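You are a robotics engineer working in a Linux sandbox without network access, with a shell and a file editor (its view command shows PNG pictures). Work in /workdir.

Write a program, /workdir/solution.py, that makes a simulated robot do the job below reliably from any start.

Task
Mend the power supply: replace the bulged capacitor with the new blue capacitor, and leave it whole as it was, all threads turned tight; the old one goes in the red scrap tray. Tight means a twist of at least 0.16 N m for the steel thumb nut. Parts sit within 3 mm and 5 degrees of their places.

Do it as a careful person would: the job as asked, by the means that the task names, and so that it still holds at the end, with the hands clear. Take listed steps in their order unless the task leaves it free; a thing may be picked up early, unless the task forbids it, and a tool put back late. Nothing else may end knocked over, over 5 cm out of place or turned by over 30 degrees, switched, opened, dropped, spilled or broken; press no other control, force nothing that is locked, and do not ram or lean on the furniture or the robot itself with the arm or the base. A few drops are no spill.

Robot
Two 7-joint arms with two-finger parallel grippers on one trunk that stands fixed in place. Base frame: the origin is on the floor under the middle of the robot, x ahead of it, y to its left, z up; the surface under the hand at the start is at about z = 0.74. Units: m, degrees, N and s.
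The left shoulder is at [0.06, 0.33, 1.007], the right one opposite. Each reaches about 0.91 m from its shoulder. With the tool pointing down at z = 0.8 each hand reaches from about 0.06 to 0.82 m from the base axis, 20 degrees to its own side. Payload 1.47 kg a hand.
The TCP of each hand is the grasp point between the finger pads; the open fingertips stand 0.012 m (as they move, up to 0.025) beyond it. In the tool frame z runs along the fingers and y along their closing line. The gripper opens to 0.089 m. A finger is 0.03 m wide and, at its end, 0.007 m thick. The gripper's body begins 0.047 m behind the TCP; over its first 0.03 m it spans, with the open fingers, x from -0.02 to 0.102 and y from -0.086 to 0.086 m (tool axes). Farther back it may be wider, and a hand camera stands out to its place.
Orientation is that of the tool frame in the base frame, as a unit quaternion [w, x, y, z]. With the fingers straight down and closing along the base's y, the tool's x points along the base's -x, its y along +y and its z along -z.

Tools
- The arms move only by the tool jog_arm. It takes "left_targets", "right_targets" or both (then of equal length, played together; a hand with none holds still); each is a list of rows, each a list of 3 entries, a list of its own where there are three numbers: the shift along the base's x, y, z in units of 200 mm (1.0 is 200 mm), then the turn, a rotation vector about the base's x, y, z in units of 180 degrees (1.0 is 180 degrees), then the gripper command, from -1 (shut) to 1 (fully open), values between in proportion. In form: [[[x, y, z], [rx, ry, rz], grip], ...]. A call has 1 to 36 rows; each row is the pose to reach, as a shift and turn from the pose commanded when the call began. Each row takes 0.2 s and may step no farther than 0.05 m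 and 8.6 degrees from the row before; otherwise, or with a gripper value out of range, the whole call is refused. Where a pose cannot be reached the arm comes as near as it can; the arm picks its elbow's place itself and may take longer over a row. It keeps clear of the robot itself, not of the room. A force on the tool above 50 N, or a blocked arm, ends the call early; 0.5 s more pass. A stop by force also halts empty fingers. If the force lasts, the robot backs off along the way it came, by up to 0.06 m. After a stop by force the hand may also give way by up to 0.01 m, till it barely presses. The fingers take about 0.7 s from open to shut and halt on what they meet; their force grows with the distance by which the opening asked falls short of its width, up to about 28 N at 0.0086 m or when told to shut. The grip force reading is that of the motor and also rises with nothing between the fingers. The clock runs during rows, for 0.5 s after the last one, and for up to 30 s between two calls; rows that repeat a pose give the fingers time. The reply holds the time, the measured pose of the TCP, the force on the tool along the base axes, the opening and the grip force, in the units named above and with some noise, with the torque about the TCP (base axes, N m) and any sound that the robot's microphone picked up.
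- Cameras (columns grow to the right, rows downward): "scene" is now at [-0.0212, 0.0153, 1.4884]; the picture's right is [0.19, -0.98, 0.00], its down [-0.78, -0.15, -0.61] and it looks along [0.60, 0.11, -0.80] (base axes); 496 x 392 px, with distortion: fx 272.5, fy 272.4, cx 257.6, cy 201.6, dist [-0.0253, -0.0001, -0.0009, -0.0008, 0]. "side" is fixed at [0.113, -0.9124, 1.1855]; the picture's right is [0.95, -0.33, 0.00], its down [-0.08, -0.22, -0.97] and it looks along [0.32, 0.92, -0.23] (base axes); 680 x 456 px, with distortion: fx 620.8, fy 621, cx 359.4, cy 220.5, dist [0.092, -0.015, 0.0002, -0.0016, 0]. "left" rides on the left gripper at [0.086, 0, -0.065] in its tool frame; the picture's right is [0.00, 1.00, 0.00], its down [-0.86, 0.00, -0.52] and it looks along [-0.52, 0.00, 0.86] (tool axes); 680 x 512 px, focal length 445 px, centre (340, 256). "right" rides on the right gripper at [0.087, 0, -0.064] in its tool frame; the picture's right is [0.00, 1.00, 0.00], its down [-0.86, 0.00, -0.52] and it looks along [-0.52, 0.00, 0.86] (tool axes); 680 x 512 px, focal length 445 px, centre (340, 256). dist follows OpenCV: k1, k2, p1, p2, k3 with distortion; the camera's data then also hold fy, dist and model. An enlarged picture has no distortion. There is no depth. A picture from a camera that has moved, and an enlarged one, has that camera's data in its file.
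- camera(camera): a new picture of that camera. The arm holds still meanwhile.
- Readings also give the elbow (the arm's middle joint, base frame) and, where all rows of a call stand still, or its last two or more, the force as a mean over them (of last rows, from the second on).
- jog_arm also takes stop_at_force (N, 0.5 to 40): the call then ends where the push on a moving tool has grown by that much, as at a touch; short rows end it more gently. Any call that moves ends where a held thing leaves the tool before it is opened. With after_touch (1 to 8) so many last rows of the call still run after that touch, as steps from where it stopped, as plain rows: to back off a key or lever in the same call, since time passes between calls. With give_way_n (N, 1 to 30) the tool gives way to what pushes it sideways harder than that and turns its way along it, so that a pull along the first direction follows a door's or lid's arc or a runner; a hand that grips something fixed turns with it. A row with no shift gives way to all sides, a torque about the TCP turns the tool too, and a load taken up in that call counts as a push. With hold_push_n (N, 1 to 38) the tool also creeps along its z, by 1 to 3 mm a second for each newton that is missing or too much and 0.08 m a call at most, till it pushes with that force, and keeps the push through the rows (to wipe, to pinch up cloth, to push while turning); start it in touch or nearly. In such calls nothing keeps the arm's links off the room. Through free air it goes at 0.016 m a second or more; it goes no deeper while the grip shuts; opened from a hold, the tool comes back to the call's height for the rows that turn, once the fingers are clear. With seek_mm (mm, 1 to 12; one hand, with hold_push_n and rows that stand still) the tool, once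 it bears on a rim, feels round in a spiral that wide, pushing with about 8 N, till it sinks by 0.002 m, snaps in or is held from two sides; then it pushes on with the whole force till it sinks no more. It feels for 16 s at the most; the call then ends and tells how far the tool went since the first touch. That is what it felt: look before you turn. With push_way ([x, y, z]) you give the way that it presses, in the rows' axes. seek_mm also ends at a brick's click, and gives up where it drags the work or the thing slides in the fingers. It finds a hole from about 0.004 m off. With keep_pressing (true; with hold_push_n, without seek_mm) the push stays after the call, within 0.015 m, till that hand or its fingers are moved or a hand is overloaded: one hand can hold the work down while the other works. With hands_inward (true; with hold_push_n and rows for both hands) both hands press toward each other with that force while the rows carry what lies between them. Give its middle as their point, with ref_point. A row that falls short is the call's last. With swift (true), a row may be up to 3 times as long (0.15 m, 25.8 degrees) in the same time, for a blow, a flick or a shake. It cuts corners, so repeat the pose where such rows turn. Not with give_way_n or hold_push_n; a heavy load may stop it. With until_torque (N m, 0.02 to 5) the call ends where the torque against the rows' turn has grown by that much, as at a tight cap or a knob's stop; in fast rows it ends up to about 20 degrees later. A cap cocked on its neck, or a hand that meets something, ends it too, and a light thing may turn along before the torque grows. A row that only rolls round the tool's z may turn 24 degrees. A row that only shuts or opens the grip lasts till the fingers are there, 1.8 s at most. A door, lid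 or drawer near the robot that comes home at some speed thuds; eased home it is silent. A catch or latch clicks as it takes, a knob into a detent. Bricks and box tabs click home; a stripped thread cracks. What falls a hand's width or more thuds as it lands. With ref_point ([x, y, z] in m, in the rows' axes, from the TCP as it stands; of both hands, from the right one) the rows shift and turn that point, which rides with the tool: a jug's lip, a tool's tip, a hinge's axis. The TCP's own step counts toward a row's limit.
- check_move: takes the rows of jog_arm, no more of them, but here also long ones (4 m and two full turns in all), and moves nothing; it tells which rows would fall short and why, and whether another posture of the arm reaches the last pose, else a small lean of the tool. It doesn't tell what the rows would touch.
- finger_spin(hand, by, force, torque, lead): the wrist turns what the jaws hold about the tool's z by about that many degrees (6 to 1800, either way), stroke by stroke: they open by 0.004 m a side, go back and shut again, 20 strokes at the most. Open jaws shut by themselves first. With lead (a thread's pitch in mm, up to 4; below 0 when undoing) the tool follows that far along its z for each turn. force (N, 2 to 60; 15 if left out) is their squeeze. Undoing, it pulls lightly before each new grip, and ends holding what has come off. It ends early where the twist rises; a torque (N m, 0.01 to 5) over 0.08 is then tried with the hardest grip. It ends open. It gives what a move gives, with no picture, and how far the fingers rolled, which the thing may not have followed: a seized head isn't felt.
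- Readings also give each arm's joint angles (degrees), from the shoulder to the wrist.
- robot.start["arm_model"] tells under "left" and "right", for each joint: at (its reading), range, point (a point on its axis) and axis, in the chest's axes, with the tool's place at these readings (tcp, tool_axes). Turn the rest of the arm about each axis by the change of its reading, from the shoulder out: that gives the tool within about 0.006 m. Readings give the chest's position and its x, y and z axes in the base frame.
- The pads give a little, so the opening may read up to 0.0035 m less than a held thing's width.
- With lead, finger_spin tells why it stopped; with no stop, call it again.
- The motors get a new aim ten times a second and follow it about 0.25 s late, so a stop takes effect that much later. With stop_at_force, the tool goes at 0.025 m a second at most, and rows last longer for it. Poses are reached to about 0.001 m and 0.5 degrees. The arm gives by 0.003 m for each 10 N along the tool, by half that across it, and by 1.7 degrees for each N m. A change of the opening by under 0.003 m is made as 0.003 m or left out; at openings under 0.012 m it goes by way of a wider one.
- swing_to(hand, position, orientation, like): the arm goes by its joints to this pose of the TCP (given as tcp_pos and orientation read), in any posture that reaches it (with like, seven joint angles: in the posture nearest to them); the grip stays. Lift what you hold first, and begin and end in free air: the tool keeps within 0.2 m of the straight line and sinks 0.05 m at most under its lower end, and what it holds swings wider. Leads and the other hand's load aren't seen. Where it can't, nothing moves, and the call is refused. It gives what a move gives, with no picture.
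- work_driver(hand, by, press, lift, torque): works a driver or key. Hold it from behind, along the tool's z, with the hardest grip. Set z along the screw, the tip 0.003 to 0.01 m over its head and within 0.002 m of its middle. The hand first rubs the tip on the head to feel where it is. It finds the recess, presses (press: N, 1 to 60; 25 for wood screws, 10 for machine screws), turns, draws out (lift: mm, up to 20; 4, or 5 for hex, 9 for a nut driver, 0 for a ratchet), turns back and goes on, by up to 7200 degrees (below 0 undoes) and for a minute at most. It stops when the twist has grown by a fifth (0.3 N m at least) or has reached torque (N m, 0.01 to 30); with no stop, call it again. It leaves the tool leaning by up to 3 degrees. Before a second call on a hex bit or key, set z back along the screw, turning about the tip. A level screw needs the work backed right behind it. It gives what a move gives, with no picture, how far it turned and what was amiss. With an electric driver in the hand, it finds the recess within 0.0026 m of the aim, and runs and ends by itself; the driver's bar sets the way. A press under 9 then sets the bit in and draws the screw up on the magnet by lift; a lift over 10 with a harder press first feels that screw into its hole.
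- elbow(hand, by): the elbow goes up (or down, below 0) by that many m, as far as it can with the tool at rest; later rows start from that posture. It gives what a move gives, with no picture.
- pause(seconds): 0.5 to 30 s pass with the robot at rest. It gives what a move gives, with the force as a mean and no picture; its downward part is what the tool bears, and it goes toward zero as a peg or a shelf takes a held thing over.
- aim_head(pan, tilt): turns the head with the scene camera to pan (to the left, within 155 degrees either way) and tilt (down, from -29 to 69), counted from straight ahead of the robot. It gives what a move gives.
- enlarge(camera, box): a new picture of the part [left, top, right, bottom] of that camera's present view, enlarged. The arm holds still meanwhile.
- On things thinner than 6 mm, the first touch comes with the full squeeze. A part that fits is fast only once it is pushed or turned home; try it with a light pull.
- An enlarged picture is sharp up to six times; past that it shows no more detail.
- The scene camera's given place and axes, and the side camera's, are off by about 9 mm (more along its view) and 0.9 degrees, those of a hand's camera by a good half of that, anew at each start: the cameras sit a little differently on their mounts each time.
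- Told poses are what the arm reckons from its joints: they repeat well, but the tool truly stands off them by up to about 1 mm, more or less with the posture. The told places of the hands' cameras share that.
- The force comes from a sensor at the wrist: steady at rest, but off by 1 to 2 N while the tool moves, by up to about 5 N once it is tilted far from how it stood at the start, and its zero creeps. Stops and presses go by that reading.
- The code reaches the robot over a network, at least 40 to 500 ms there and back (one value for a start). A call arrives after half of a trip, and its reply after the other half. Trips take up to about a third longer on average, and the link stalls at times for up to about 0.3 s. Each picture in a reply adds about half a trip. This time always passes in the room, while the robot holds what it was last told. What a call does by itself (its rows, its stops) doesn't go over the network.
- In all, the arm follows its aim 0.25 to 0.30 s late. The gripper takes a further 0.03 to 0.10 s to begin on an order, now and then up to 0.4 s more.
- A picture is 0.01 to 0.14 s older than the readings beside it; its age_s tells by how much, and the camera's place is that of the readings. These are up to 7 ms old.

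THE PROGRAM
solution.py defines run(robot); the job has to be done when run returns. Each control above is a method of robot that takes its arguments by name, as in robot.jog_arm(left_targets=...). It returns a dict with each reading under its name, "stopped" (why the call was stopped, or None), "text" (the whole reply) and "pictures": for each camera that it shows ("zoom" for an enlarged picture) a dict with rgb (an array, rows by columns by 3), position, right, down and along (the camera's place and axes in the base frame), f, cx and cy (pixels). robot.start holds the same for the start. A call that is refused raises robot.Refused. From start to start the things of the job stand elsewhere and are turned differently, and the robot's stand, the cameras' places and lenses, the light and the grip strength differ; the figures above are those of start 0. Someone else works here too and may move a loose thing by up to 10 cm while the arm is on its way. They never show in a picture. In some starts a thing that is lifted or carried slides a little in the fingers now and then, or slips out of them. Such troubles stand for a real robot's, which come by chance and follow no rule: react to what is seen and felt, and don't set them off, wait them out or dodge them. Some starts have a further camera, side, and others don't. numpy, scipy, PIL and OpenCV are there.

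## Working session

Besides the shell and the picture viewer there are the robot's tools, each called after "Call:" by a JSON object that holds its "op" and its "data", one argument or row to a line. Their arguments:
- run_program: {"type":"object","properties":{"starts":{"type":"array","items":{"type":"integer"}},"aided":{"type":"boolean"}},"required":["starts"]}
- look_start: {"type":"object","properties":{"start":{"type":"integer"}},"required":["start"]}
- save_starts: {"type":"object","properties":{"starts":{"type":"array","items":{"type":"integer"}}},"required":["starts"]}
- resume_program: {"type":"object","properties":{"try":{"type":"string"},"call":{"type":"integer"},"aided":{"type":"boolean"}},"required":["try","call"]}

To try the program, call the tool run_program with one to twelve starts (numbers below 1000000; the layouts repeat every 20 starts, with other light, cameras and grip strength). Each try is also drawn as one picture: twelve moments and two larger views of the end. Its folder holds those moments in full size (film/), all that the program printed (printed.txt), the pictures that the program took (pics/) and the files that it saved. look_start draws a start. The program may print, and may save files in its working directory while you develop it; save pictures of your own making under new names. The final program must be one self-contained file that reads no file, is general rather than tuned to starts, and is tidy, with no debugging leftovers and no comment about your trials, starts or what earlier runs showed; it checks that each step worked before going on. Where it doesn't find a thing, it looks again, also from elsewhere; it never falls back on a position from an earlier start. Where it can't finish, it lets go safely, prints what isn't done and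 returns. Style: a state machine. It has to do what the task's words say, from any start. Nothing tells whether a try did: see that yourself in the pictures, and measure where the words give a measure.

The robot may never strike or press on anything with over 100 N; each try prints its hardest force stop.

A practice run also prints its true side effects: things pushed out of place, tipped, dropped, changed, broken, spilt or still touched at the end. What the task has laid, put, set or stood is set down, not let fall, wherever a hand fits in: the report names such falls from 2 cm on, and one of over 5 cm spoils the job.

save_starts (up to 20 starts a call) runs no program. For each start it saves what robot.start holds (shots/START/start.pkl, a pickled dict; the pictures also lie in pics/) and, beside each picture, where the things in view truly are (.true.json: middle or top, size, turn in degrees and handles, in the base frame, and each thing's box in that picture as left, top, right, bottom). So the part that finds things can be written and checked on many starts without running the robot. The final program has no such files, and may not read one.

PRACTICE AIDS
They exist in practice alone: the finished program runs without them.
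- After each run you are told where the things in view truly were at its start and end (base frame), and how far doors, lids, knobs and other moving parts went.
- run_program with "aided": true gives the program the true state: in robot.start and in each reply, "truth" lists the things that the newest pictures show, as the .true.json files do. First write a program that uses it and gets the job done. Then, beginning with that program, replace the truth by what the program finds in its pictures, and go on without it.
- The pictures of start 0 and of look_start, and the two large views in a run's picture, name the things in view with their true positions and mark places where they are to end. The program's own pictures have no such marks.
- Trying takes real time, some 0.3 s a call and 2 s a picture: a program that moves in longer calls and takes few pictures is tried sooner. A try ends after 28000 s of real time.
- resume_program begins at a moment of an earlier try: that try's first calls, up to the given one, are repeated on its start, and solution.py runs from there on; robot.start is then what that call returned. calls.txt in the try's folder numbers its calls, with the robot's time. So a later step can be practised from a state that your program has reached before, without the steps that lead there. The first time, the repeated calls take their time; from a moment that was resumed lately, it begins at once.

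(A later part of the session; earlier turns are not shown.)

Call:
{"op": "run_program", "data": {
  "starts": [1],
  "aided": true
}}

```text
start 1: the program ran to its end; ended at 30 s after 20 calls; force stops 0; side effects: none; picture: runs/014_start1/film.png
truly, at the start (base frame, m): green capacitor cover middle [0.545, 0.065, 0.821], turned -90.0 degrees; blue capacitor middle [0.623, -0.18, 0.753], turned -31.0 degrees; steel thumb nut middle [0.545, 0.147, 0.858], turned -90.0 degrees; steel thumb nut middle [0.545, -0.017, 0.858], turned -90.0 degrees; red scrap tray top [0.358, 0.073, 0.744], turned -57.0 degrees; red scrap tray middle [0.358, 0.073, 0.754], turned -57.0 degrees; power supply chassis middle [0.59, 0.065, 0.8], turned -90.0 degrees; small plywood block middle [0.55, -0.14, 0.749], turned -90.0 degrees
truly, at the end (base frame, m): green capacitor cover middle [0.545, 0.065, 0.821], turned -90.0 degrees; blue capacitor middle [0.623, -0.18, 0.753], turned -31.0 degrees; steel thumb nut middle [0.545, 0.147, 0.858], turned -90.0 degrees; steel thumb nut middle [0.545, -0.017, 0.858], turned -90.0 degrees; red scrap tray top [0.358, 0.073, 0.744], turned -57.0 degrees
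6 calibrate: the cover does not show to the right hand
9 calibrate: the cover does not show to the right hand
12 calibrate: the cover does not show to the right hand
15 calibrate: the cover does not show to the right hand
18 calibrate: the cover does not show to the right hand
20 Not done: the new capacitor is not in its place; the left thumb nut is not known to be tight; the right thumb nut is not known to be tight; the bulged capacitor is not in the scrap tray
```

```bash
cd /workdir && wc -l src/*.py dev/*.py && cat src/10_head.py && cat src/20_arm.py
```

```text
   168 src/10_head.py
   165 src/20_arm.py
   190 src/30_picture.py
    24 src/35_shapes.py
    35 src/40_calib.py
    31 src/45_find.py
   274 src/50_parts.py
   606 src/60_job.py
    21 dev/c1.py
    17 dev/col.py
    73 dev/debug.py
    23 dev/e1.py
    12 dev/e2.py
    20 dev/e3.py
    14 dev/e4.py
    21 dev/e5.py
    24 dev/e6.py
    34 dev/e7.py
    11 dev/e8.py
    21 dev/e9.py
    75 dev/lib0.py
    13 dev/m.py
    50 dev/off.py
    35 dev/rect.py
    16 dev/t1.py
    19 dev/t2.py
    29 dev/t3.py
    50 dev/t4.py
  2071 total
"""Replace the bulged capacitor of the power supply and close the supply up again.

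Lengths are in m, angles in degrees, places in the robot's base frame. The sizes below describe the parts
and the gripper; where things stand is always taken from the cameras.
"""
import itertools
import math
from collections import Counter
from dataclasses import dataclass
from enum import Enum, auto

import cv2
import numpy as np
from scipy import ndimage
from scipy.optimize import least_squares
from scipy.spatial.transform import Rotation

BENCH_Z = 0.74
DECK_Z = BENCH_Z + 0.051
CAP_TOP_Z = BENCH_Z + 0.098
STUD_TIP_Z = BENCH_Z + 0.120
NUT_TOP_Z = BENCH_Z + 0.125
STUD_SPAN, SOCKET_PITCH, HOLE_RADIUS = 0.164, 0.046, 0.004
CAP_RADIUS, CAP_LENGTH, CAP_DISC_RADIUS = 0.0135, 0.054, 0.0103
PLUG_RADIUS, PLUG_LENGTH = 0.0065, 0.010
NUT_RADIUS, NUT_HEIGHT, NUT_BORE_RADIUS, THREAD_PITCH = 0.01185, 0.014, 0.003, 0.001
TIGHT = 0.16

JAW_OPEN = 0.0888
HOVER = 0.065
UP = np.array([0.0, 0.0, 1.0])


class Trouble(Exception):
    """A step did not work; the state machine decides what follows."""


# ---------------------------------------------------------------- geometry

def heading(angle):
    return np.array([math.cos(math.radians(angle)), math.sin(math.radians(angle)), 0.0])


def bearing(vector):
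    return math.degrees(math.atan2(vector[1], vector[0]))


def wrap(angle, period=360.0):
    return (angle + period / 2) % period - period / 2


def turn(vector):
    """Rotation matrix of a rotation vector given in degrees."""
    return Rotation.from_rotvec(np.asarray(vector, float), degrees=True).as_matrix()


def turn_between(start, end):
    """Rotation vector in degrees that takes one set of axes to another."""
    return Rotation.from_matrix(end @ start.T).as_rotvec(degrees=True)


def at_height(point, z):
    return np.array([point[0], point[1], z])


def flat_distance(a, b):
    return math.hypot(a[0] - b[0], a[1] - b[1])


@dataclass(frozen=True, eq=False)
class Pose:
    """A frame: its origin and its axes as columns."""
    pos: np.ndarray
    axes: np.ndarray

    @staticmethod
    def level(pos, yaw=0.0):
        return Pose(np.asarray(pos, float), turn(UP * yaw))

    @property
    def yaw(self):
        return bearing(self.axes[:, 0])

    def outer(self, points):
        """Points given in this frame, in the base frame."""
        return np.asarray(points, float) @ self.axes.T + self.pos

    def inner(self, points):
        """Points given in the base frame, in this frame."""
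        return (np.asarray(points, float) - self.pos) @ self.axes

    def __matmul__(self, other):
        return Pose(self.outer(other.pos), self.axes @ other.axes)

    def inverse(self):
        return Pose(self.inner(np.zeros(3)), self.axes.T)

    def moved(self, shift=(0, 0, 0), rotation=(0, 0, 0)):
        return Pose(self.pos + shift, turn(rotation) @ self.axes)

    def at(self, z):
        return Pose(at_height(self.pos, z), self.axes)

    def near(self, other, distance, angle):
        return np.linalg.norm(self.pos - other.pos) < distance and np.linalg.norm(turn_between(self.axes, other.axes)) < angle


def line(start, end, step):
    """Poses from a pose straight to a point."""
    count = max(1, math.ceil(np.linalg.norm(end - start.pos) / step))
    return [start.moved((end - start.pos) * t) for t in np.linspace(0, 1, count + 1)]


def screw(start, centre, angle, swing, lead=THREAD_PITCH):
    """Poses that turn a pose about the vertical through centre, rising as on a right-hand thread."""
    angles = np.linspace(0, angle, math.ceil(abs(angle) / swing) + 1)
    return [Pose(centre + turn(UP * a) @ (start.pos - centre) + UP * lead * a / 360, turn(UP * a) @ start.axes) for a in angles]


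def tool_axes(yaw, pitch=0.0):
    """Fingers down with the camera behind them as seen along yaw; pitch lifts the camera."""
    return turn(UP * yaw) @ turn([0, pitch, 0]) @ np.diag([-1.0, 1.0, -1.0])


def split_axes(axes):
    """Split a tool orientation into a yaw and the lean (a level rotation vector) that follows it."""
    normal = np.cross(-UP, axes[:, 2])
    lean = normal / max(np.linalg.norm(normal), 1e-9) * math.degrees(math.acos(np.clip(-axes[2, 2], -1, 1)))
    return bearing(-(turn(-lean) @ axes)[:, 0]), lean


def circle(radius, z=0.0, x=0.0, count=32):
    angles = np.linspace(0, 2 * math.pi, count, endpoint=False)
    return np.stack([x + radius * np.cos(angles), radius * np.sin(angles), np.full(count, z)], axis=1)


def oblong(length, width, z=0.0):
    return np.array([[length, width, 0], [-length, width, 0], [-length, -width, 0], [length, -width, 0]]) / 2 + UP * z


def lattice(xs, ys, zs):
    return np.array(list(itertools.product(xs, ys, zs)), float)


def tip_length(width):
    """How far the fingertips stand beyond the TCP at this opening."""
    return math.sqrt(0.055 ** 2 - (width / 2 - 0.009) ** 2) - 0.0299


def finger_points(width, side):
    """Outline of one finger and its links in the tool frame, from the tip back."""
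    gap, tip = width / 2, tip_length(width)
    finger = [(0.015, gap + depth, tip - back) for back, thick in ((0, 0.007), (0.01, 0.013), (0.026, 0.013), (0.042, 0.015))
              for depth in (0, thick)]
    links = [(0.011, gap + 0.015 + t * (min(0.036, 0.071 - gap)), (tip - 0.040) * (1 - t) - 0.048 * t) for t in (0.3, 0.65, 1)]
    return np.array([(x * across, side * y, z) for x, y, z in finger + links for across in (-1, 0, 1)])


HAND_BODY = np.vstack([lattice((-0.026, 0, 0.026), np.linspace(-0.052, 0.052, 5), (-0.047,)),
                       lattice((-0.038, 0.038), np.linspace(-0.052, 0.052, 5), (-0.08, -0.115, -0.15)),
                       lattice((-0.057,), (-0.017, 0.017), (-0.084, -0.12)),
                       lattice((0.05, 0.08, 0.109), (-0.022, 0, 0.022), (-0.064, -0.10)),
                       lattice((-0.05, 0.05), (-0.05, 0.05), (-0.19, -0.24, -0.29))])


def hand_points(width):
    """Points on the surface of the whole hand in the tool frame: fingers, body, camera and wrist."""
    return np.vstack([finger_points(width, 1), finger_points(width, -1), HAND_BODY])


# ---------------------------------------------------------------- the robot

class Link:
    """Passes calls to the robot and keeps its latest readings."""

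    def __init__(self, robot):
        self.robot = robot
        self.readings = robot.start

    def call(self, name, **arguments):
        try:
            reply = getattr(self.robot, name)(**arguments)
        except self.robot.Refused as refusal:
            raise Trouble(f"{name} was refused: {refusal}") from refusal
        if "left_tcp_pos" in reply:
            self.readings = reply
        return reply


class Arm:
    STRETCH, WRIST_OFFSET, WRIST_TO_TCP = 0.649, 0.076, 0.247

    def __init__(self, link, side):
        self.link, self.side = link, side
        self.sign = 1 if side == "left" else -1
        start = link.robot.start
        self.shoulder = np.array(start["chest position"]) + start["arm_model"][side]["point"][0]
        self.opening = JAW_OPEN
        self.load_width = None
        self.mount = np.zeros(6)
        self.supply = None

    def reading(self, name):
        return np.array(self.link.readings[f"{self.side}_{name}"], float)

    @property
    def pose(self):
        return Pose(self.reading("tcp_pos"), Rotation.from_quat(np.roll(self.reading("orientation"), -1)).as_matrix())

    @property
    def width(self):
        return float(self.reading("gripper_width"))

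    @property
    def support(self):
        """The upward force on the tool."""
        return float(self.reading("force")[2])

    @property
    def loaded(self):
        return self.load_width is not None and self.width > self.load_width - 0.007

    @property
    def rest_pose(self):
        place = self.shoulder + [0.27, 0.11 * self.sign, 0.07]
        return Pose(place, tool_axes(self.easy_yaw(place)))

    def easy_yaw(self, point):
        """The yaw that leaves the last joint in the middle of its range over this point."""
        return bearing(point - self.shoulder) + 180

    def wrist_angle(self, pose):
        """About how far the last joint stands from its middle in this pose (counter-clockwise from above)."""
        return wrap(split_axes(pose.axes)[0] - self.easy_yaw(pose.outer([0, 0, -self.WRIST_TO_TCP])))

    def spare_reach(self, pose):
        """How much farther the arm could stretch in this pose."""
        inward, along = self.shoulder - pose.outer([0, 0, -self.WRIST_TO_TCP]), pose.axes[:, 2]
        across = at_height(inward, 0.0) - along * (at_height(inward, 0.0) @ along)
        return self.STRETCH - np.linalg.norm(inward - self.WRIST_OFFSET * across / np.linalg.norm(across))

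    def strain(self, pose, lift=0.0):
        """How awkward a pose is, also when raised by lift; infinite where the arm should not go."""
        spare = min(self.spare_reach(pose), self.spare_reach(pose.moved(UP * lift)))
        wrist, middle = abs(self.wrist_angle(pose)), pose.outer([0, 0, -self.WRIST_TO_TCP])
        if (spare < 0.01 or wrist > 150 or flat_distance(middle, self.shoulder) < 0.24 or middle[0] < 0.22
                or middle[1] * self.sign < -0.25):
            return math.inf
        return max(0.0, 0.08 - spare) * 15 + max(0.0, wrist - 100) / 60

    def way_to(self, pose):
        """A small cost for the way from the present pose."""
        now = self.pose
        return 0.5 * flat_distance(now.pos, pose.pos) + min(abs(self.wrist_angle(pose) - self.wrist_angle(now)), 40) / 150

    def drawn_in(self, pose):
        """The pose, moved toward the shoulder as far as it takes to reach it."""
        for _ in range(3):
            pose = pose.moved(heading(self.easy_yaw(pose.pos)) * max(0.0, 0.015 - self.spare_reach(pose)))
        return pose

    def route(self, start, end, step=0.04, swing=8.0):
        """Poses from start to end, turning the way that keeps the last joint in its range."""
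        (yaw0, lean0), (yaw1, lean1) = split_axes(start.axes), split_axes(end.axes)
        joint = self.sign * self.reading("joint angles")[6]
        wanted = self.wrist_angle(end) - joint + wrap(self.easy_yaw(end.pos) - self.easy_yaw(start.pos))
        spin = wanted + wrap(yaw1 - yaw0 - wanted)
        count = math.ceil(max(np.linalg.norm(end.pos - start.pos) / step, 1e-6,
                              math.hypot(spin, 1.3 * np.linalg.norm(lean1 - lean0)) / swing))
        return [Pose(start.pos + (end.pos - start.pos) * t, turn(lean0 + (lean1 - lean0) * t) @ tool_axes(yaw0 + spin * t))
                for t in np.linspace(0, 1, count + 1)]

    def follow(self, path, **options):
        """Run through poses, the first of which stands for the present aim. Tells whether a stop ended it."""
        grip = float(np.clip(2 * self.opening / JAW_OPEN - 1, -1, 1))
        for first in range(0, len(path) - 1, 36):
            origin, rows, last = path[first], [], np.zeros(3)
            for pose in path[first + 1:first + 37]:
                rotation = turn_between(origin.axes, pose.axes)
                if np.linalg.norm(rotation - last) > 180:
                    rotation *= 1 - 360 / np.linalg.norm(rotation)
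                rows.append([((pose.pos - origin.pos) / 0.2).tolist(), (rotation / 180).tolist(), grip])
                last = rotation
            stopped = self.link.call("jog_arm", **{f"{self.side}_targets": rows}, **options)["stopped"]
            if self.load_width is not None and not self.loaded:
                raise Trouble(f"the load left the {self.side} hand")
            if stopped and not {"stop_at_force", "until_torque", "seek_mm"} & set(options):
                raise Trouble(f"the {self.side} arm was stopped: {stopped}")
            if stopped:
                return True
        return False

    def rise(self, height, step=0.02):
        pose = self.pose
        self.follow(line(pose, pose.pos + UP * height, step))

    def feel(self, z, gentle=0.008, force=3.0):
        """Go straight down or up to a height, the last stretch slowly. Tells whether the tool met something."""
        for _ in range(2):
            pose = self.pose
            length = abs(z - pose.pos[2])
            quick = max(length - gentle, 0.0)
            marks = [*np.linspace(0, quick, math.ceil(quick / 0.02) + 1),
                     *np.linspace(quick, length, math.ceil((length - quick) / 0.0012) + 2)[1:]]
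            way = UP * math.copysign(1, z - pose.pos[2])
            if not self.follow([pose.moved(way * mark) for mark in marks], stop_at_force=force):
                return False
            if abs(z - self.pose.pos[2]) < gentle:
                break
        return True

    def settle(self, pose, within=0.0003):
        """Reach a pose nearby, in free air, as exactly as the arm can."""
        for _ in range(4):
            now = self.pose
            if now.near(pose, within, 700 * within):
                break
            self.follow(self.route(now, pose, step=0.02))

    def jaws(self, opening):
        self.opening, self.load_width = opening, None
        self.follow([self.pose] * 2)

    def squeeze(self, width):
        """Shut the jaws on a thing of this width."""
        self.jaws(0.0)
        if not -0.005 < self.width - width < 0.003:
            raise Trouble(f"the {self.side} jaws stand at {self.width * 1000:.0f} mm, not at {width * 1000:.0f}")
        self.load_width = width

    def look(self):
        data = self.link.call("camera", camera=self.side)["pictures"][self.side]
        return Picture(data, self.mount, [self.pose.outer(finger_points(self.width, side)) for side in (1, -1)])
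```

```bash
cd /workdir && cat src/30_picture.py src/35_shapes.py
```

```text
# ---------------------------------------------------------------- pictures

def paint(hue, spread, saturation):
    """Make a test that rates pixels from 0 to 1 for having this colour."""
    def rate(rgb):
        hsv = cv2.cvtColor(np.ascontiguousarray(rgb, np.float32) / 255, cv2.COLOR_RGB2HSV)
        near = 1 - (np.abs(wrap(hsv[..., 0] - hue)) - spread) / 6
        return np.clip(np.minimum(near, (hsv[..., 1] - saturation) / 0.08), 0, 1)
    return rate


GREEN, RED, BLUE = paint(147, 30, 0.18), paint(6, 12, 0.42), paint(229, 11, 0.42)
WOOD, BROWN, YELLOW = paint(35, 12, 0.28), paint(24, 16, 0.33), paint(47, 10, 0.55)


@dataclass(eq=False)
class Shape:
    """How a thing looks: convex solids and flat rims about the middle of its top, its colour, its symmetry."""
    solids: list
    rims: list
    colour: object = None
    period: float = 0.0

    def silhouettes(self, pose, eye):
        """For each solid, the corners on its outline as seen from eye."""
        return [solid[cv2.convexHull(np.float32(cast(pose.outer(solid), eye, pose.pos[2]) - pose.pos[:2]),
                                     returnPoints=False)[:, 0]] for solid in self.solids]

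    def edges(self, pose, eye, spacing):
        """Points on the edges that show from eye, in the thing's frame, and their normals as cast on its level."""
        outlines = self.silhouettes(pose, eye)
        hulls = [np.float32(cast(pose.outer(line), eye, pose.pos[2]) - pose.pos[:2]) for line in outlines]
        points, onward = [], []
        for index, line in enumerate(outlines + (self.rims if pose.inner(eye)[2] > 0 else [])):
            others = [hull for other, hull in enumerate(hulls) if index < len(hulls) and other != index]
            for a, b in zip(line, np.roll(line, -1, axis=0)):
                count = math.ceil(np.linalg.norm(b - a) / spacing)
                middle = cast(pose.outer((a + b) / 2), eye, pose.pos[2]) - pose.pos[:2]
                if all(cv2.pointPolygonTest(hull, tuple(middle), False) < 0 for hull in others):
                    points += [a + (b - a) * (i + 0.5) / count for i in range(count)]
                    onward += [(b - a) / np.linalg.norm(b - a) * 1e-4] * count
        points = np.array(points)
        along = cast(pose.outer(points + onward), eye, pose.pos[2]) - cast(pose.outer(points), eye, pose.pos[2])
        return points, along[:, ::-1] * [1, -1] / np.maximum(np.linalg.norm(along, axis=1, keepdims=True), 1e-12)


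def cast(points, eye, z):
    """Where the lines of sight from eye through the points meet the level z."""
    rays = np.asarray(points) - eye
    return eye[:2] + rays[..., :2] * ((z - eye[2]) / np.minimum(rays[..., 2:], -1e-3))


@dataclass
class Sighting:
    pose: Pose
    support: float
    seen: float


class Picture:
    """A picture and its camera; mount is the measured error of the told camera pose, in the camera's axes."""

    def __init__(self, data, mount=np.zeros(6), blinds=()):
        self.data = data
        self.rgb = cv2.GaussianBlur(data["rgb"].astype(np.float32), (0, 0), 0.8)
        self.remount(mount)
        self.clear = np.pad(np.ones(np.array(self.rgb.shape[:2]) - 6, np.float32), 3)
        for blind in blinds:
            cv2.fillConvexPoly(self.clear, cv2.convexHull(np.int32(self.project(blind).clip(-9999, 9999))), 0)
        self.clear = cv2.erode(self.clear, np.ones((7, 7)))

    def remount(self, mount):
        told = np.array([self.data["right"], self.data["down"], self.data["along"]], float).T
        self.eye = np.array(self.data["position"], float) + told @ mount[:3]
        self.axes = told @ turn(mount[3:])

    def project(self, points):
        """Pixels (column, row) of points given as an array [..., 3]."""
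        local = (np.asarray(points) - self.eye) @ self.axes
        depth = np.maximum(local[..., 2], 1e-4)
        x, y = local[..., 0] / depth, local[..., 1] / depth
        if "dist" in self.data:
            k1, k2, p1, p2, k3 = self.data["dist"]
            r = np.minimum(x * x + y * y, 3.0)
            gain = 1 + k1 * r + k2 * r ** 2 + k3 * r ** 3
            x, y = (x * gain + 2 * p1 * x * y + p2 * (r + 2 * x * x),
                    y * gain + p1 * (r + 2 * y * y) + 2 * p2 * x * y)
        return np.stack([self.data["cx"] + self.data["f"] * x,
                         self.data["cy"] + self.data.get("fy", self.data["f"]) * y], axis=-1)

    def grain(self, points):
        """The size of a pixel at the points."""
        return np.maximum((np.asarray(points) - self.eye) @ self.axes[:, 2], 0.02) / self.data["f"]

    def sample(self, points, blur=0.0):
        """Colours at a two-dimensional array of points, and whether each of them is in plain view."""
        pixels = np.float32(self.project(points).clip(-9999, 9999))
        rgb = cv2.GaussianBlur(self.rgb, (0, 0), blur) if blur > 0.5 else self.rgb
        return (cv2.remap(rgb, pixels, None, cv2.INTER_LINEAR, borderMode=cv2.BORDER_REPLICATE),
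                cv2.remap(self.clear, pixels, None, cv2.INTER_NEAREST))

    def plan(self, frame, half, pitch):
        """The picture laid on a frame's plane, 2 * half + 1 cells square, with x along the columns."""
        steps = np.arange(-half, half + 1) * pitch
        cells = np.stack([*np.meshgrid(steps, steps), np.zeros((len(steps), len(steps)))], axis=-1)
        return self.sample(frame.outer(cells), 0.4 * pitch / self.grain(frame.pos))

    def scan(self, shape, guess, radius, swing, allowed=None):
        """The pose within radius and swing of the guess whose outline and colour match the picture best."""
        size = max(np.linalg.norm(solid, axis=1).max() for solid in shape.solids)
        pitch = max(min(size / 24, 0.002), radius / 200, 0.7 * self.grain(guess.pos))
        arm, reach = math.ceil(1.25 * size / pitch) + 4, math.ceil(radius / pitch)
        rgb, clear = self.plan(Pose.level(guess.pos), arm + reach, pitch)
        dx, dy = (ndimage.gaussian_filter(np.sqrt(rgb), (1, 1, 0), order=order) for order in ((0, 1, 0), (1, 0, 0)))
        weight = cv2.erode(clear, np.ones((3, 3))) / ((dx * dx + dy * dy).sum(2) + 0.01)
        tint = (shape.colour(rgb) - 0.3) * clear if shape.colour else 0 * clear
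        field = np.float32(np.stack([(dx * dx - dy * dy).sum(2) * weight, 2 * (dx * dy).sum(2) * weight, tint], axis=-1))
        offsets = np.stack(np.meshgrid(*[np.arange(-reach, reach + 1) * pitch] * 2, [0.0]), axis=-1)[:, :, 0]
        barred = np.linalg.norm(offsets, axis=-1) > radius + pitch
        if allowed:
            barred |= ~allowed(guess.pos + offsets)
        swing, best = min(swing, shape.period / 2), (-math.inf, guess)
        for yaw in np.linspace(-swing, swing, 2 * math.ceil(math.radians(swing) * size / pitch / 2) + 1):
            pose = guess.moved(rotation=UP * yaw)
            score = np.where(barred, -9, cv2.matchTemplate(field, self.stencil(shape, pose, arm, pitch), cv2.TM_CCORR))
            cell = np.unravel_index(score.argmax(), score.shape)
            best = max(best, (score[cell], pose.moved(offsets[cell])), key=lambda entry: entry[0])
        return best[1]

    def stencil(self, shape, pose, arm, pitch):
        """What scan expects of a pose: the direction of its edges, and its colour inside them but not around."""
        def cells(points):
            flat = cast(pose.outer(points), self.eye, pose.pos[2]) - pose.pos[:2]
            return np.int32(np.round(flat / pitch + arm))

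        stencil = np.zeros((2 * arm + 1, 2 * arm + 1, 3), np.float32)
        points, normals = shape.edges(pose, self.eye, pitch)
        (columns, rows), (nx, ny) = cells(points).clip(0, 2 * arm).T, normals.T
        np.add.at(stencil[..., :2], (rows, columns), np.stack([nx * nx - ny * ny, 2 * nx * ny], axis=1) / len(points))
        inside = np.zeros(stencil.shape[:2], np.uint8)
        cv2.fillConvexPoly(inside, cells(shape.silhouettes(pose, self.eye)[0]), 1)
        around = cv2.dilate(inside, np.ones((9, 9))) - inside
        stencil[..., 2] = inside / inside.sum() - 0.5 * around / max(around.sum(), 1)
        return stencil

    def fit(self, shape, pose, reaches=(5, 3, 2), free_height=False):
        """Draw a pose onto the nearest edges; reaches are the half widths of the search in pixels."""
        size = max(np.linalg.norm(solid, axis=1).max() for solid in shape.solids)
        for reach in reaches:
            level = pose.pos[2]
            points, normals = shape.edges(pose, self.eye, min(size / 16, 0.002))
            flat = cast(pose.outer(points), self.eye, level)
            spots, across = np.insert(flat, 2, level, axis=1), np.insert(normals, 2, 0, axis=1)
            grain = self.grain(spots)[:, None]
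            steps = np.arange(-reach - 1, reach + 1.1, 0.5)
            lines = spots[:, None] + (steps * grain)[..., None] * across[:, None]
            along = np.cross(across, UP)[:, None] * grain[..., None]
            samples = [self.sample(lines + along * side) for side in (-1.5, 0, 1.5)]
            profile, seen = sum(rgb for rgb, _ in samples) / 3, samples[1][1].min(axis=1) > 0
            contrast = np.linalg.norm(profile[:, 2:] - profile[:, :-2], axis=2)
            peak = 1 + (contrast * np.exp(-(steps[1:-1] / reach) ** 2 / 2))[:, 1:-1].argmax(axis=1)
            before, top, after = (contrast[np.arange(len(peak)), peak + side] for side in (-1, 0, 1))
            offset = steps[1:-1][peak] + 0.25 * np.clip((before - after) / np.minimum(before - 2 * top + after, -1e-6), -2, 2)
            weight = seen * np.clip(top / 8, 0, 1)

            def shifted(change):
                return pose.moved([change[0] / 1000, change[1] / 1000, change[2] / 1000 * free_height],
                                  UP * change[3] * (shape.period > 0))

            def misfit(change):
                gone = ((cast(shifted(change).outer(points), self.eye, level) - flat) * normals).sum(axis=1)
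                return np.concatenate([weight * (gone / grain[:, 0] - offset), 0.05 * change])

            change = least_squares(misfit, np.zeros(4), loss="cauchy", f_scale=reach / 4, max_nfev=12).x
            pose, left = shifted(change), misfit(change)[:-4] / np.maximum(weight, 1e-6)
        return Sighting(pose, float((np.abs(left) < 1.2)[seen] @ weight[seen] / max(seen.sum(), 1)), float(seen.mean()))

    def share(self, colour, pose, points):
        """How much of what shows of these points of a frame has the colour."""
        rgb, clear = self.sample(pose.outer(points)[None])
        return float((colour(rgb) * clear).sum() / max(clear.sum(), 1))

    def confirms(self, shape, sighting):
        """Whether a sighting has the edges and the colour of the shape."""
        body = shape.solids[0]
        inside = (body + np.roll(body, 1, axis=0) + body.mean(axis=0)) / 3
        coloured = shape.colour is None or self.share(shape.colour, sighting.pose, inside) > 0.25
        return sighting.support > 0.6 and sighting.seen > 0.45 and coloured


def slab(length, width, height, colour=None, holes=(), period=180):
    top = oblong(length, width)
    return Shape([np.vstack([top, top - UP * height])], [top, *holes], colour, period)


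def can(colour, rims=(), period=0):
    body = [circle(CAP_DISC_RADIUS + 0.0015), circle(CAP_RADIUS, -0.002), circle(CAP_RADIUS, PLUG_LENGTH - CAP_LENGTH)]
    plug = [circle(PLUG_RADIUS, PLUG_LENGTH - CAP_LENGTH), circle(PLUG_RADIUS, -CAP_LENGTH)]
    return Shape([np.vstack(body), np.vstack(plug)], list(rims), colour, period)


STUD_HOLES = [circle(HOLE_RADIUS, x=side * STUD_SPAN / 2, count=24) for side in (-1, 1)]
COVER = slab(0.2, 0.056, 0.06, GREEN, STUD_HOLES)
STRIP = slab(0.19, 0.047, 0.004, RED, STUD_HOLES)
BAR = slab(0.184, 0.028, 0.006, None, STUD_HOLES)
TRAY = slab(0.13, 0.1, 0.028, RED)
BLOCK = slab(0.07, 0.07, 0.018, WOOD, [circle(0.007)], period=90)
NUT = Shape([np.vstack([circle(NUT_RADIUS), circle(NUT_RADIUS, -NUT_HEIGHT)])],
            [circle(NUT_RADIUS), circle(NUT_BORE_RADIUS)])
NEW_CAP, LYING_NEW_CAP = can(BLUE, [circle(CAP_DISC_RADIUS)]), can(BLUE, period=360)
OLD_CAP, LYING_OLD_CAP = can(BROWN), can(BROWN, period=360)
LYING = turn([90, 0, 0])
```

```bash
cd /workdir && cat src/40_calib.py src/45_find.py src/50_parts.py
```

```text
def stud_places(supply, z):
    return supply.at(z).outer([[-STUD_SPAN / 2, 0, 0], [STUD_SPAN / 2, 0, 0]])


def adjust_mount(pictures, supply):
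    """Find the error of a hand camera's told pose, and the supply's frame, from the nuts in several pictures."""
    mount = np.zeros(6)
    for radius in (0.025, 0.004):
        marks = []
        for picture in pictures:
            picture.remount(mount)
            for index, place in enumerate(stud_places(supply, NUT_TOP_Z)):
                if picture.sample(place[None, None])[1].all():
                    nut = picture.fit(NUT, picture.scan(NUT, Pose.level(place), radius, 0), free_height=True)
                    if nut.support > 0.6 and nut.seen > 0.7:
                        marks.append((picture, index, picture.project(nut.pose.pos)))
        if len(marks) < 6:
            raise Trouble("the nuts did not show in enough pictures")

        def unpack(values):
            return values[:6] * ([0.001] * 3 + [1] * 3), supply.moved([values[6] / 1000, values[7] / 1000, 0], UP * values[8])

        def misfit(values):
            trial_mount, trial_supply = unpack(values)
            errors = [values[:3] / 15, values[3:6] / 2]
            for picture, index, pixel in marks:
                picture.remount(trial_mount)
                errors.append(picture.project(stud_places(trial_supply, NUT_TOP_Z)[index]) - pixel)
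            return np.concatenate(errors)

        result = least_squares(misfit, least_squares(misfit, np.zeros(9), loss="soft_l1").x, loss="cauchy")
        mount, supply = unpack(result.x)
    return mount, supply


def bench_edge(picture, supply, outward, across):
    """How far the bench goes on from the supply's middle: the first step in colour that runs right across."""
    distances = np.arange(0.16, 0.6, 0.003)
    rgb, clear = picture.sample(at_height(supply.pos, BENCH_Z) + distances[:, None, None] * outward
                                + np.linspace(*across, 40)[:, None] * np.cross(UP, outward))
    steps = np.linalg.norm(np.log(rgb[4:] + 8) - np.log(rgb[:-4] + 8), axis=2) + (1 - clear[4:])
    crossing = np.quantile(steps, 0.35, axis=1)
    first = int(np.argmax(crossing > min(0.2, crossing.max() / 2)))
    return distances[2 + first + int(crossing[first:first + 5].argmax())]


def stripe_pose(picture, cap, find_stripe):
    """Turn an upright capacitor's pose so that x points at its stripe, which lies between two arms of the cross."""
    angles = np.arange(0, 360, 0.5)
    rays = np.array([heading(angle) for angle in angles])[:, None]
    rgb, _ = picture.sample(cap.outer(rays * np.linspace(0.002, 0.006, 12)[:, None]))
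    ring = rgb.mean(axis=(1, 2))
    darkness = ndimage.gaussian_filter1d(ndimage.median_filter(ring, 61, mode="wrap") - ring, 3, mode="wrap")
    cross = darkness.reshape(4, -1).mean(axis=0)
    if cross.max() < 4:
        raise Trouble("the cross on the capacitor does not show")
    stripe = 0.0
    if find_stripe:
        rgb, clear = picture.sample(cap.outer(rays * np.linspace(0.0112, 0.0126, 4)[:, None] - UP * 0.0007))
        pale = ndimage.uniform_filter1d(((rgb[..., 0] / (rgb[..., 2] + 5)) * clear).mean(axis=1), 80, mode="wrap")
        if pale.max() < np.median(pale) + 0.15:
            raise Trouble("the capacitor's stripe does not show")
        stripe = angles[pale.argmax()]
    return cap @ Pose.level(np.zeros(3), stripe + wrap(angles[cross.argmax()] + 45 - stripe, 90))


# ---------------------------------------------------------------- the parts and the room for them

@dataclass(frozen=True)
class Grip:
    """A way to take a part: the tool's yaw against the part's, its pitch, its slide toward the camera's side."""
    yaw: float
    pitch: float = 0.0
    slide: float = 0.0
    play: float = 0.007


@dataclass(eq=False)
class Part:
    """A thing of the job. Its frame lies in the middle of its top; home is its pose in the supply's frame."""
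    name: str
    shape: Shape
    depth: float = 0.0
    home: Pose = None
    pose: Pose = None
    spot: Pose = None
    fitted: bool = False
    lying_shape: Shape = None
    arm: Arm = None
    pitch: float = 0.0
    twist: float = 0.0

    @property
    def corners(self):
        points = np.vstack(self.shape.solids)
        return points.min(axis=0), points.max(axis=0)

    @property
    def height(self):
        return -self.corners[0][2]

    @property
    def points(self):
        low, high = self.corners
        return lattice(*(np.linspace(a, b, 2 + int((b - a) / step)) for a, b, step in zip(low, high, (0.025, 0.03, 0.07))))

    def box(self, pose):
        low, high = self.corners
        return Pose(pose.outer((low + high) / 2), pose.axes), (high - low) / 2

    def resting(self, place, yaw=0.0, lying=False, floor=BENCH_Z):
        """Its pose when it rests on a level."""
        if lying:
            return Pose(at_height(place, floor + CAP_RADIUS), turn(UP * yaw) @ LYING)
        return Pose.level(at_height(place, floor + self.height), yaw)

    def width(self, pose, grip):
        if is_lying(pose) and grip.yaw % 180 == 0:
            return CAP_LENGTH
        return 2 * self.corners[1][1]

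    def tool_pose(self, pose, grip):
        """The tool's pose for a grip: its axis runs through the part, its fingers end at the part's depth."""
        width, axes = self.width(pose, grip), tool_axes(pose.yaw + grip.yaw, grip.pitch)
        if is_lying(pose):
            point = pose.outer([0, 0, -(CAP_LENGTH if width == CAP_LENGTH else CAP_LENGTH - PLUG_LENGTH) / 2])
            below = CAP_RADIUS - 0.0006
        else:
            point, below = pose.pos - UP * self.depth / 2, self.depth / 2
        slant = math.radians(abs(grip.pitch))
        beyond = tip_length(width) - (below - 0.015 * math.sin(slant)) / math.cos(slant)
        return Pose(point - axes[:, 2] * beyond - heading(pose.yaw + grip.yaw) * grip.slide, axes)


def is_lying(pose):
    return pose.axes[2, 2] < 0.5


class Clutter:
    """Boxes to keep clear of, each a frame in its middle and its half sizes."""

    def __init__(self, boxes):
        self.boxes = boxes

    def gaps(self, points):
        """The distance from each point to the nearest box; below zero inside one."""
        least = np.inf
        for frame, half in self.boxes:
            outside = np.abs(frame.inner(points)) - half
            least = np.minimum(least, np.linalg.norm(np.maximum(outside, 0), axis=-1) + np.minimum(outside.max(axis=-1), 0))
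        return least

    def gap(self, points):
        return float(self.gaps(points).min())


class Bench:
    """What is known of the bench: the supply's frame (x along its studs, y to its back), the parts, the edges."""
    SUPPLY_BOXES = (((-0.135, -0.041, 0), (0.135, 0.13, DECK_Z)),
                    ((-0.13, 0.04, 0), (0.13, 0.13, BENCH_Z + 0.12)),
                    ((-0.1, -0.028, 0), (0.1, 0.028, NUT_TOP_Z)))
    BEHIND_SUPPLY = (((-0.25, 0.17, 0), (0.3, 0.5, BENCH_Z + 0.1)), ((-0.25, 0.21, 0), (0.3, 0.5, BENCH_Z + 0.27)))

    def __init__(self, arms):
        self.arms = arms
        self.supply = self.front = self.left = None
        self.nuts = [Part(f"{side} thumb nut", NUT, 0.012, Pose.level([sign * STUD_SPAN / 2, 0, NUT_TOP_Z]), fitted=True)
                     for side, sign in (("left", -1), ("right", 1))]
        self.plates = [Part(name, shape, depth, Pose.level([0, 0, CAP_TOP_Z + rise]), fitted=True)
                       for name, shape, depth, rise in (("cover", COVER, 0.022, 0.013), ("insulating strip", STRIP, 0.0036, 0.01),
                                                        ("clamp bar", BAR, 0.0055, 0.006))]
        self.old = Part("bulged capacitor", OLD_CAP, 0.025, fitted=True, lying_shape=LYING_OLD_CAP)
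        self.new = Part("new capacitor", NEW_CAP, 0.025, Pose.level([0, 0, CAP_TOP_Z], -90), lying_shape=LYING_NEW_CAP)
        self.tray, self.block = Part("scrap tray", TRAY), Part("block", BLOCK)
        self.parts = [*self.nuts, *self.plates, self.old, self.new, self.tray, self.block]

    def clutter(self, *ignored, booked=()):
        fixed = [(self.supply @ Pose.level(np.add(low, high) / 2), np.subtract(high, low) / 2)
                 for low, high in self.SUPPLY_BOXES + self.BEHIND_SUPPLY]
        loose = [part.box(part.pose) for part in self.parts if part.pose and not part.fitted and part not in ignored]
        return Clutter(fixed + loose + list(booked))

    def home(self, part, arm=None):
        return (arm or part.arm).supply @ part.home

    # ---- grips

    def sweep(self, nut):
        """Half of the angle through which one stroke turns the nut."""
        return 55 if nut.pitch else 130

    def home_strain(self, part, grip):
        """How awkward it is for the part's arm to work on it in the supply with this grip."""
        home = self.home(part)
        if part.shape is NUT:
            middle = part.arm.easy_yaw(home.pos)
            return max(part.arm.strain(part.tool_pose(Pose.level(home.pos, middle + side * self.sweep(part)), Grip(0, part.pitch)), 0.03)
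                       for side in (-1, 1))
        return part.arm.strain(part.tool_pose(home, grip), 0.035 + part.height)

    def home_grips(self, part):
        """The grips that suit the part's place in the supply, each with its cost."""
        if part.shape is NUT:
            strain = self.home_strain(part, None)
            return [(strain, Grip(yaw, part.pitch)) for yaw in range(0, 360, 20)]
        if part.lying_shape:
            grips = [(abs(skew) / 20, Grip(yaw + skew, part.pitch)) for yaw in (90, -90) for skew in (0, 12, -12, 24, -24)]
        else:
            grips = [(0.0, Grip(yaw, slide=0.008)) for yaw in (0, 180)]
        return [(cost + self.home_strain(part, grip), grip) for cost, grip in grips]

    def assign(self, part):
        """Choose the arm that works on the part in the supply, and how far its hand has to lean to get there."""
        options = []
        for part.arm, part.pitch in itertools.product(self.arms, (0,) if part in self.plates else (0, 14, 20, 26)):
            cost = min(cost for cost, _ in self.home_grips(part)) + part.pitch / 12
            options.append((cost + 0.2 * flat_distance(self.home(part).pos, part.arm.shoulder), part.arm, part.pitch))
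        cost, part.arm, part.pitch = min(options, key=lambda option: option[0])
        if cost == math.inf:
            raise Trouble(f"the place of the {part.name} is out of reach")

    def useful_grips(self, part, pose):
        """The arms and grips with which the part's next step can be done straight away, each with its cost."""
        if is_lying(pose):
            return [(0.0, arm, Grip(-90, 45)) for arm in self.arms]
        if part is self.old:
            return self.any_grips(part, pose)
        return [(cost, part.arm, grip) for cost, grip in self.home_grips(part) if cost < math.inf]

    def any_grips(self, part, pose):
        """The arms and grips that will do to move the part to a better place, each with its cost."""
        if part in self.plates:
            grips = itertools.product((0, 180), (0,), (0, 0.03, -0.03))
        elif is_lying(pose):
            grips = itertools.product((0, 90, 180, -90), (0, 20, -20), (0, 0.007, -0.007))
        else:
            grips = itertools.product(range(0, 360, 20), (0, 20), (0,))
        return [(abs(pitch) / 40 + abs(slide) * 20 + (play < 0.005) / 2, arm, Grip(yaw, pitch, slide, play))
                for (yaw, pitch, slide), play, arm in itertools.product(grips, (0.007, 0.0035), self.arms)]

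    def hand_gap(self, clutter, tool, opening):
        return min(clutter.gap(tool.outer(hand_points(opening))), tool.outer(HAND_BODY)[:, 2].min() - BENCH_Z)

    def best_grip(self, part, pose, options, clutter, least_gap=0.004):
        """The cheapest of the options that the arm can reach with room for the hand, as (arm, grip), or None."""
        best = math.inf, None
        for cost, arm, grip in options:
            tool = part.tool_pose(pose, grip)
            cost += arm.strain(tool, HOVER) + 0.3 * flat_distance(tool.pos, arm.shoulder)
            if cost < best[0]:
                cost += arm.way_to(tool)
                gap = self.hand_gap(clutter, tool, part.width(pose, grip) + 2 * grip.play)
                cost += max(0.0, 0.014 - gap) * 200
                if gap >= least_gap and cost < best[0]:
                    best = cost, (arm, grip)
        return best[1]

    # ---- places to put things

    def inland(self, points):
        """How far inside the bench's edges the points lie."""
        return (self.supply.inner(points)[..., :2] + [self.left, self.front]).min(axis=-1)

    def margins(self, points, clutter):
        """For each set of points, the room between it and other things or the bench's edge."""
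        return np.minimum(clutter.gaps(points), self.inland(points) - 0.005).min(axis=-1)

    def spot_cost(self, part, arm, hold, spot, clutter, limit=math.inf):
        """How awkward it is to set the part down there and take it up again; hold is the tool in the part's frame."""
        tool = spot @ hold
        cost = arm.strain(tool, HOVER)
        if cost >= limit:
            return math.inf
        gap = self.hand_gap(clutter, tool, (arm.load_width or 2 * part.corners[1][1]) + 0.014)
        cost += max(0.0, 0.016 - gap) * 100
        fits = gap > 0.005 and cost < limit and self.best_grip(part, spot, self.useful_grips(part, spot), clutter, 0.007)
        return cost if fits else math.inf

    def free_spot(self, part, arm, hold, clutter, lying=False, pull=None):
        """The best pose on the bench for the part, or None: near the supply with room around, or packed toward pull."""
        places = self.supply.outer(lattice(np.arange(-self.left, 0.6, 0.0125), np.arange(-self.front, 0.16, 0.0125), (0,)))
        takers = [arm] if lying or part is self.old else [arm, part.arm]
        stretch = np.max([np.linalg.norm((places - taker.shoulder)[:, :2], axis=1) for taker in takers], axis=0)
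        places, stretch = places[stretch < 0.72], stretch[stretch < 0.72]
        room = 0.05 if part.lying_shape else 0.03
        roll_off = np.maximum(0.12 - self.inland(places), 0) * (5 if part in self.plates else 25)
        options = []
        for yaw in self.supply.yaw + np.arange(0, 180, 15):
            points = places[:, None] + part.resting(np.zeros(3), yaw, lying).outer(part.points)
            gaps = self.margins(points, clutter)
            if pull is None:
                costs = (1.5 * np.maximum(room - gaps, 0) / room + 2 * np.linalg.norm(places - self.supply.pos, axis=1)
                         + 4 * np.maximum(stretch - 0.58, 0) + roll_off)
            else:
                costs = -40 * (points @ pull).min(axis=1)
            options += [(cost, place, yaw) for cost, place in zip(costs[gaps > 0.009], places[gaps > 0.009])]
        least, best = math.inf, None
        for cost, place, yaw in sorted(options, key=lambda option: option[0]):
            if cost >= least - 0.1:
                break
            for flip in (0, 180):
                spot = part.resting(place, yaw + flip, lying)
                if lying and self.margins(spot.outer(part.points), clutter) < 0.009:
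                    continue
                total = cost + self.spot_cost(part, arm, hold, spot, clutter, least - 0.1 - cost)
                if total < least:
                    least, best = total, spot
        return best

    def home_grip(self, part):
        return min(self.home_grips(part), key=lambda option: option[0])[1]

    def book_spots(self):
        """Plan where the plates will lie while they are off."""
        for pull in [None, *(heading(self.supply.yaw + angle) for angle in (0, 180, 90, -90, 45, -45, 135, -135))]:
            booked = []
            for plate in self.plates:
                home = self.home(plate)
                hold = home.inverse() @ plate.tool_pose(home, self.home_grip(plate))
                plate.spot = self.free_spot(plate, plate.arm, hold, self.clutter(self.new, booked=booked), pull=pull)
                booked += [plate.box(plate.spot)] if plate.spot else []
            if len(booked) == len(self.plates):
                return

    def parking_spot(self, part, arm, hold, lying):
        """Where to set the part down: its booked spot if that is still free, else one that spares the other bookings."""
        clutter = self.clutter(part)
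        if (part.spot and self.margins(part.spot.outer(part.points), clutter) > 0.004
                and self.spot_cost(part, arm, hold, part.spot, clutter) < math.inf):
            return part.spot
        waiting = [plate for plate in self.plates if plate.spot and plate is not part and not lying]
        plates = [plate.box(plate.spot) for plate in waiting]
        fingers = [(plate.spot, np.array([0.025, plate.corners[1][1] + 0.035, 0.06])) for plate in waiting]
        for booked in (plates + fingers, plates, []):
            spot = self.free_spot(part, arm, hold, self.clutter(part, booked=booked), lying)
            if spot:
                return spot
        return None
```

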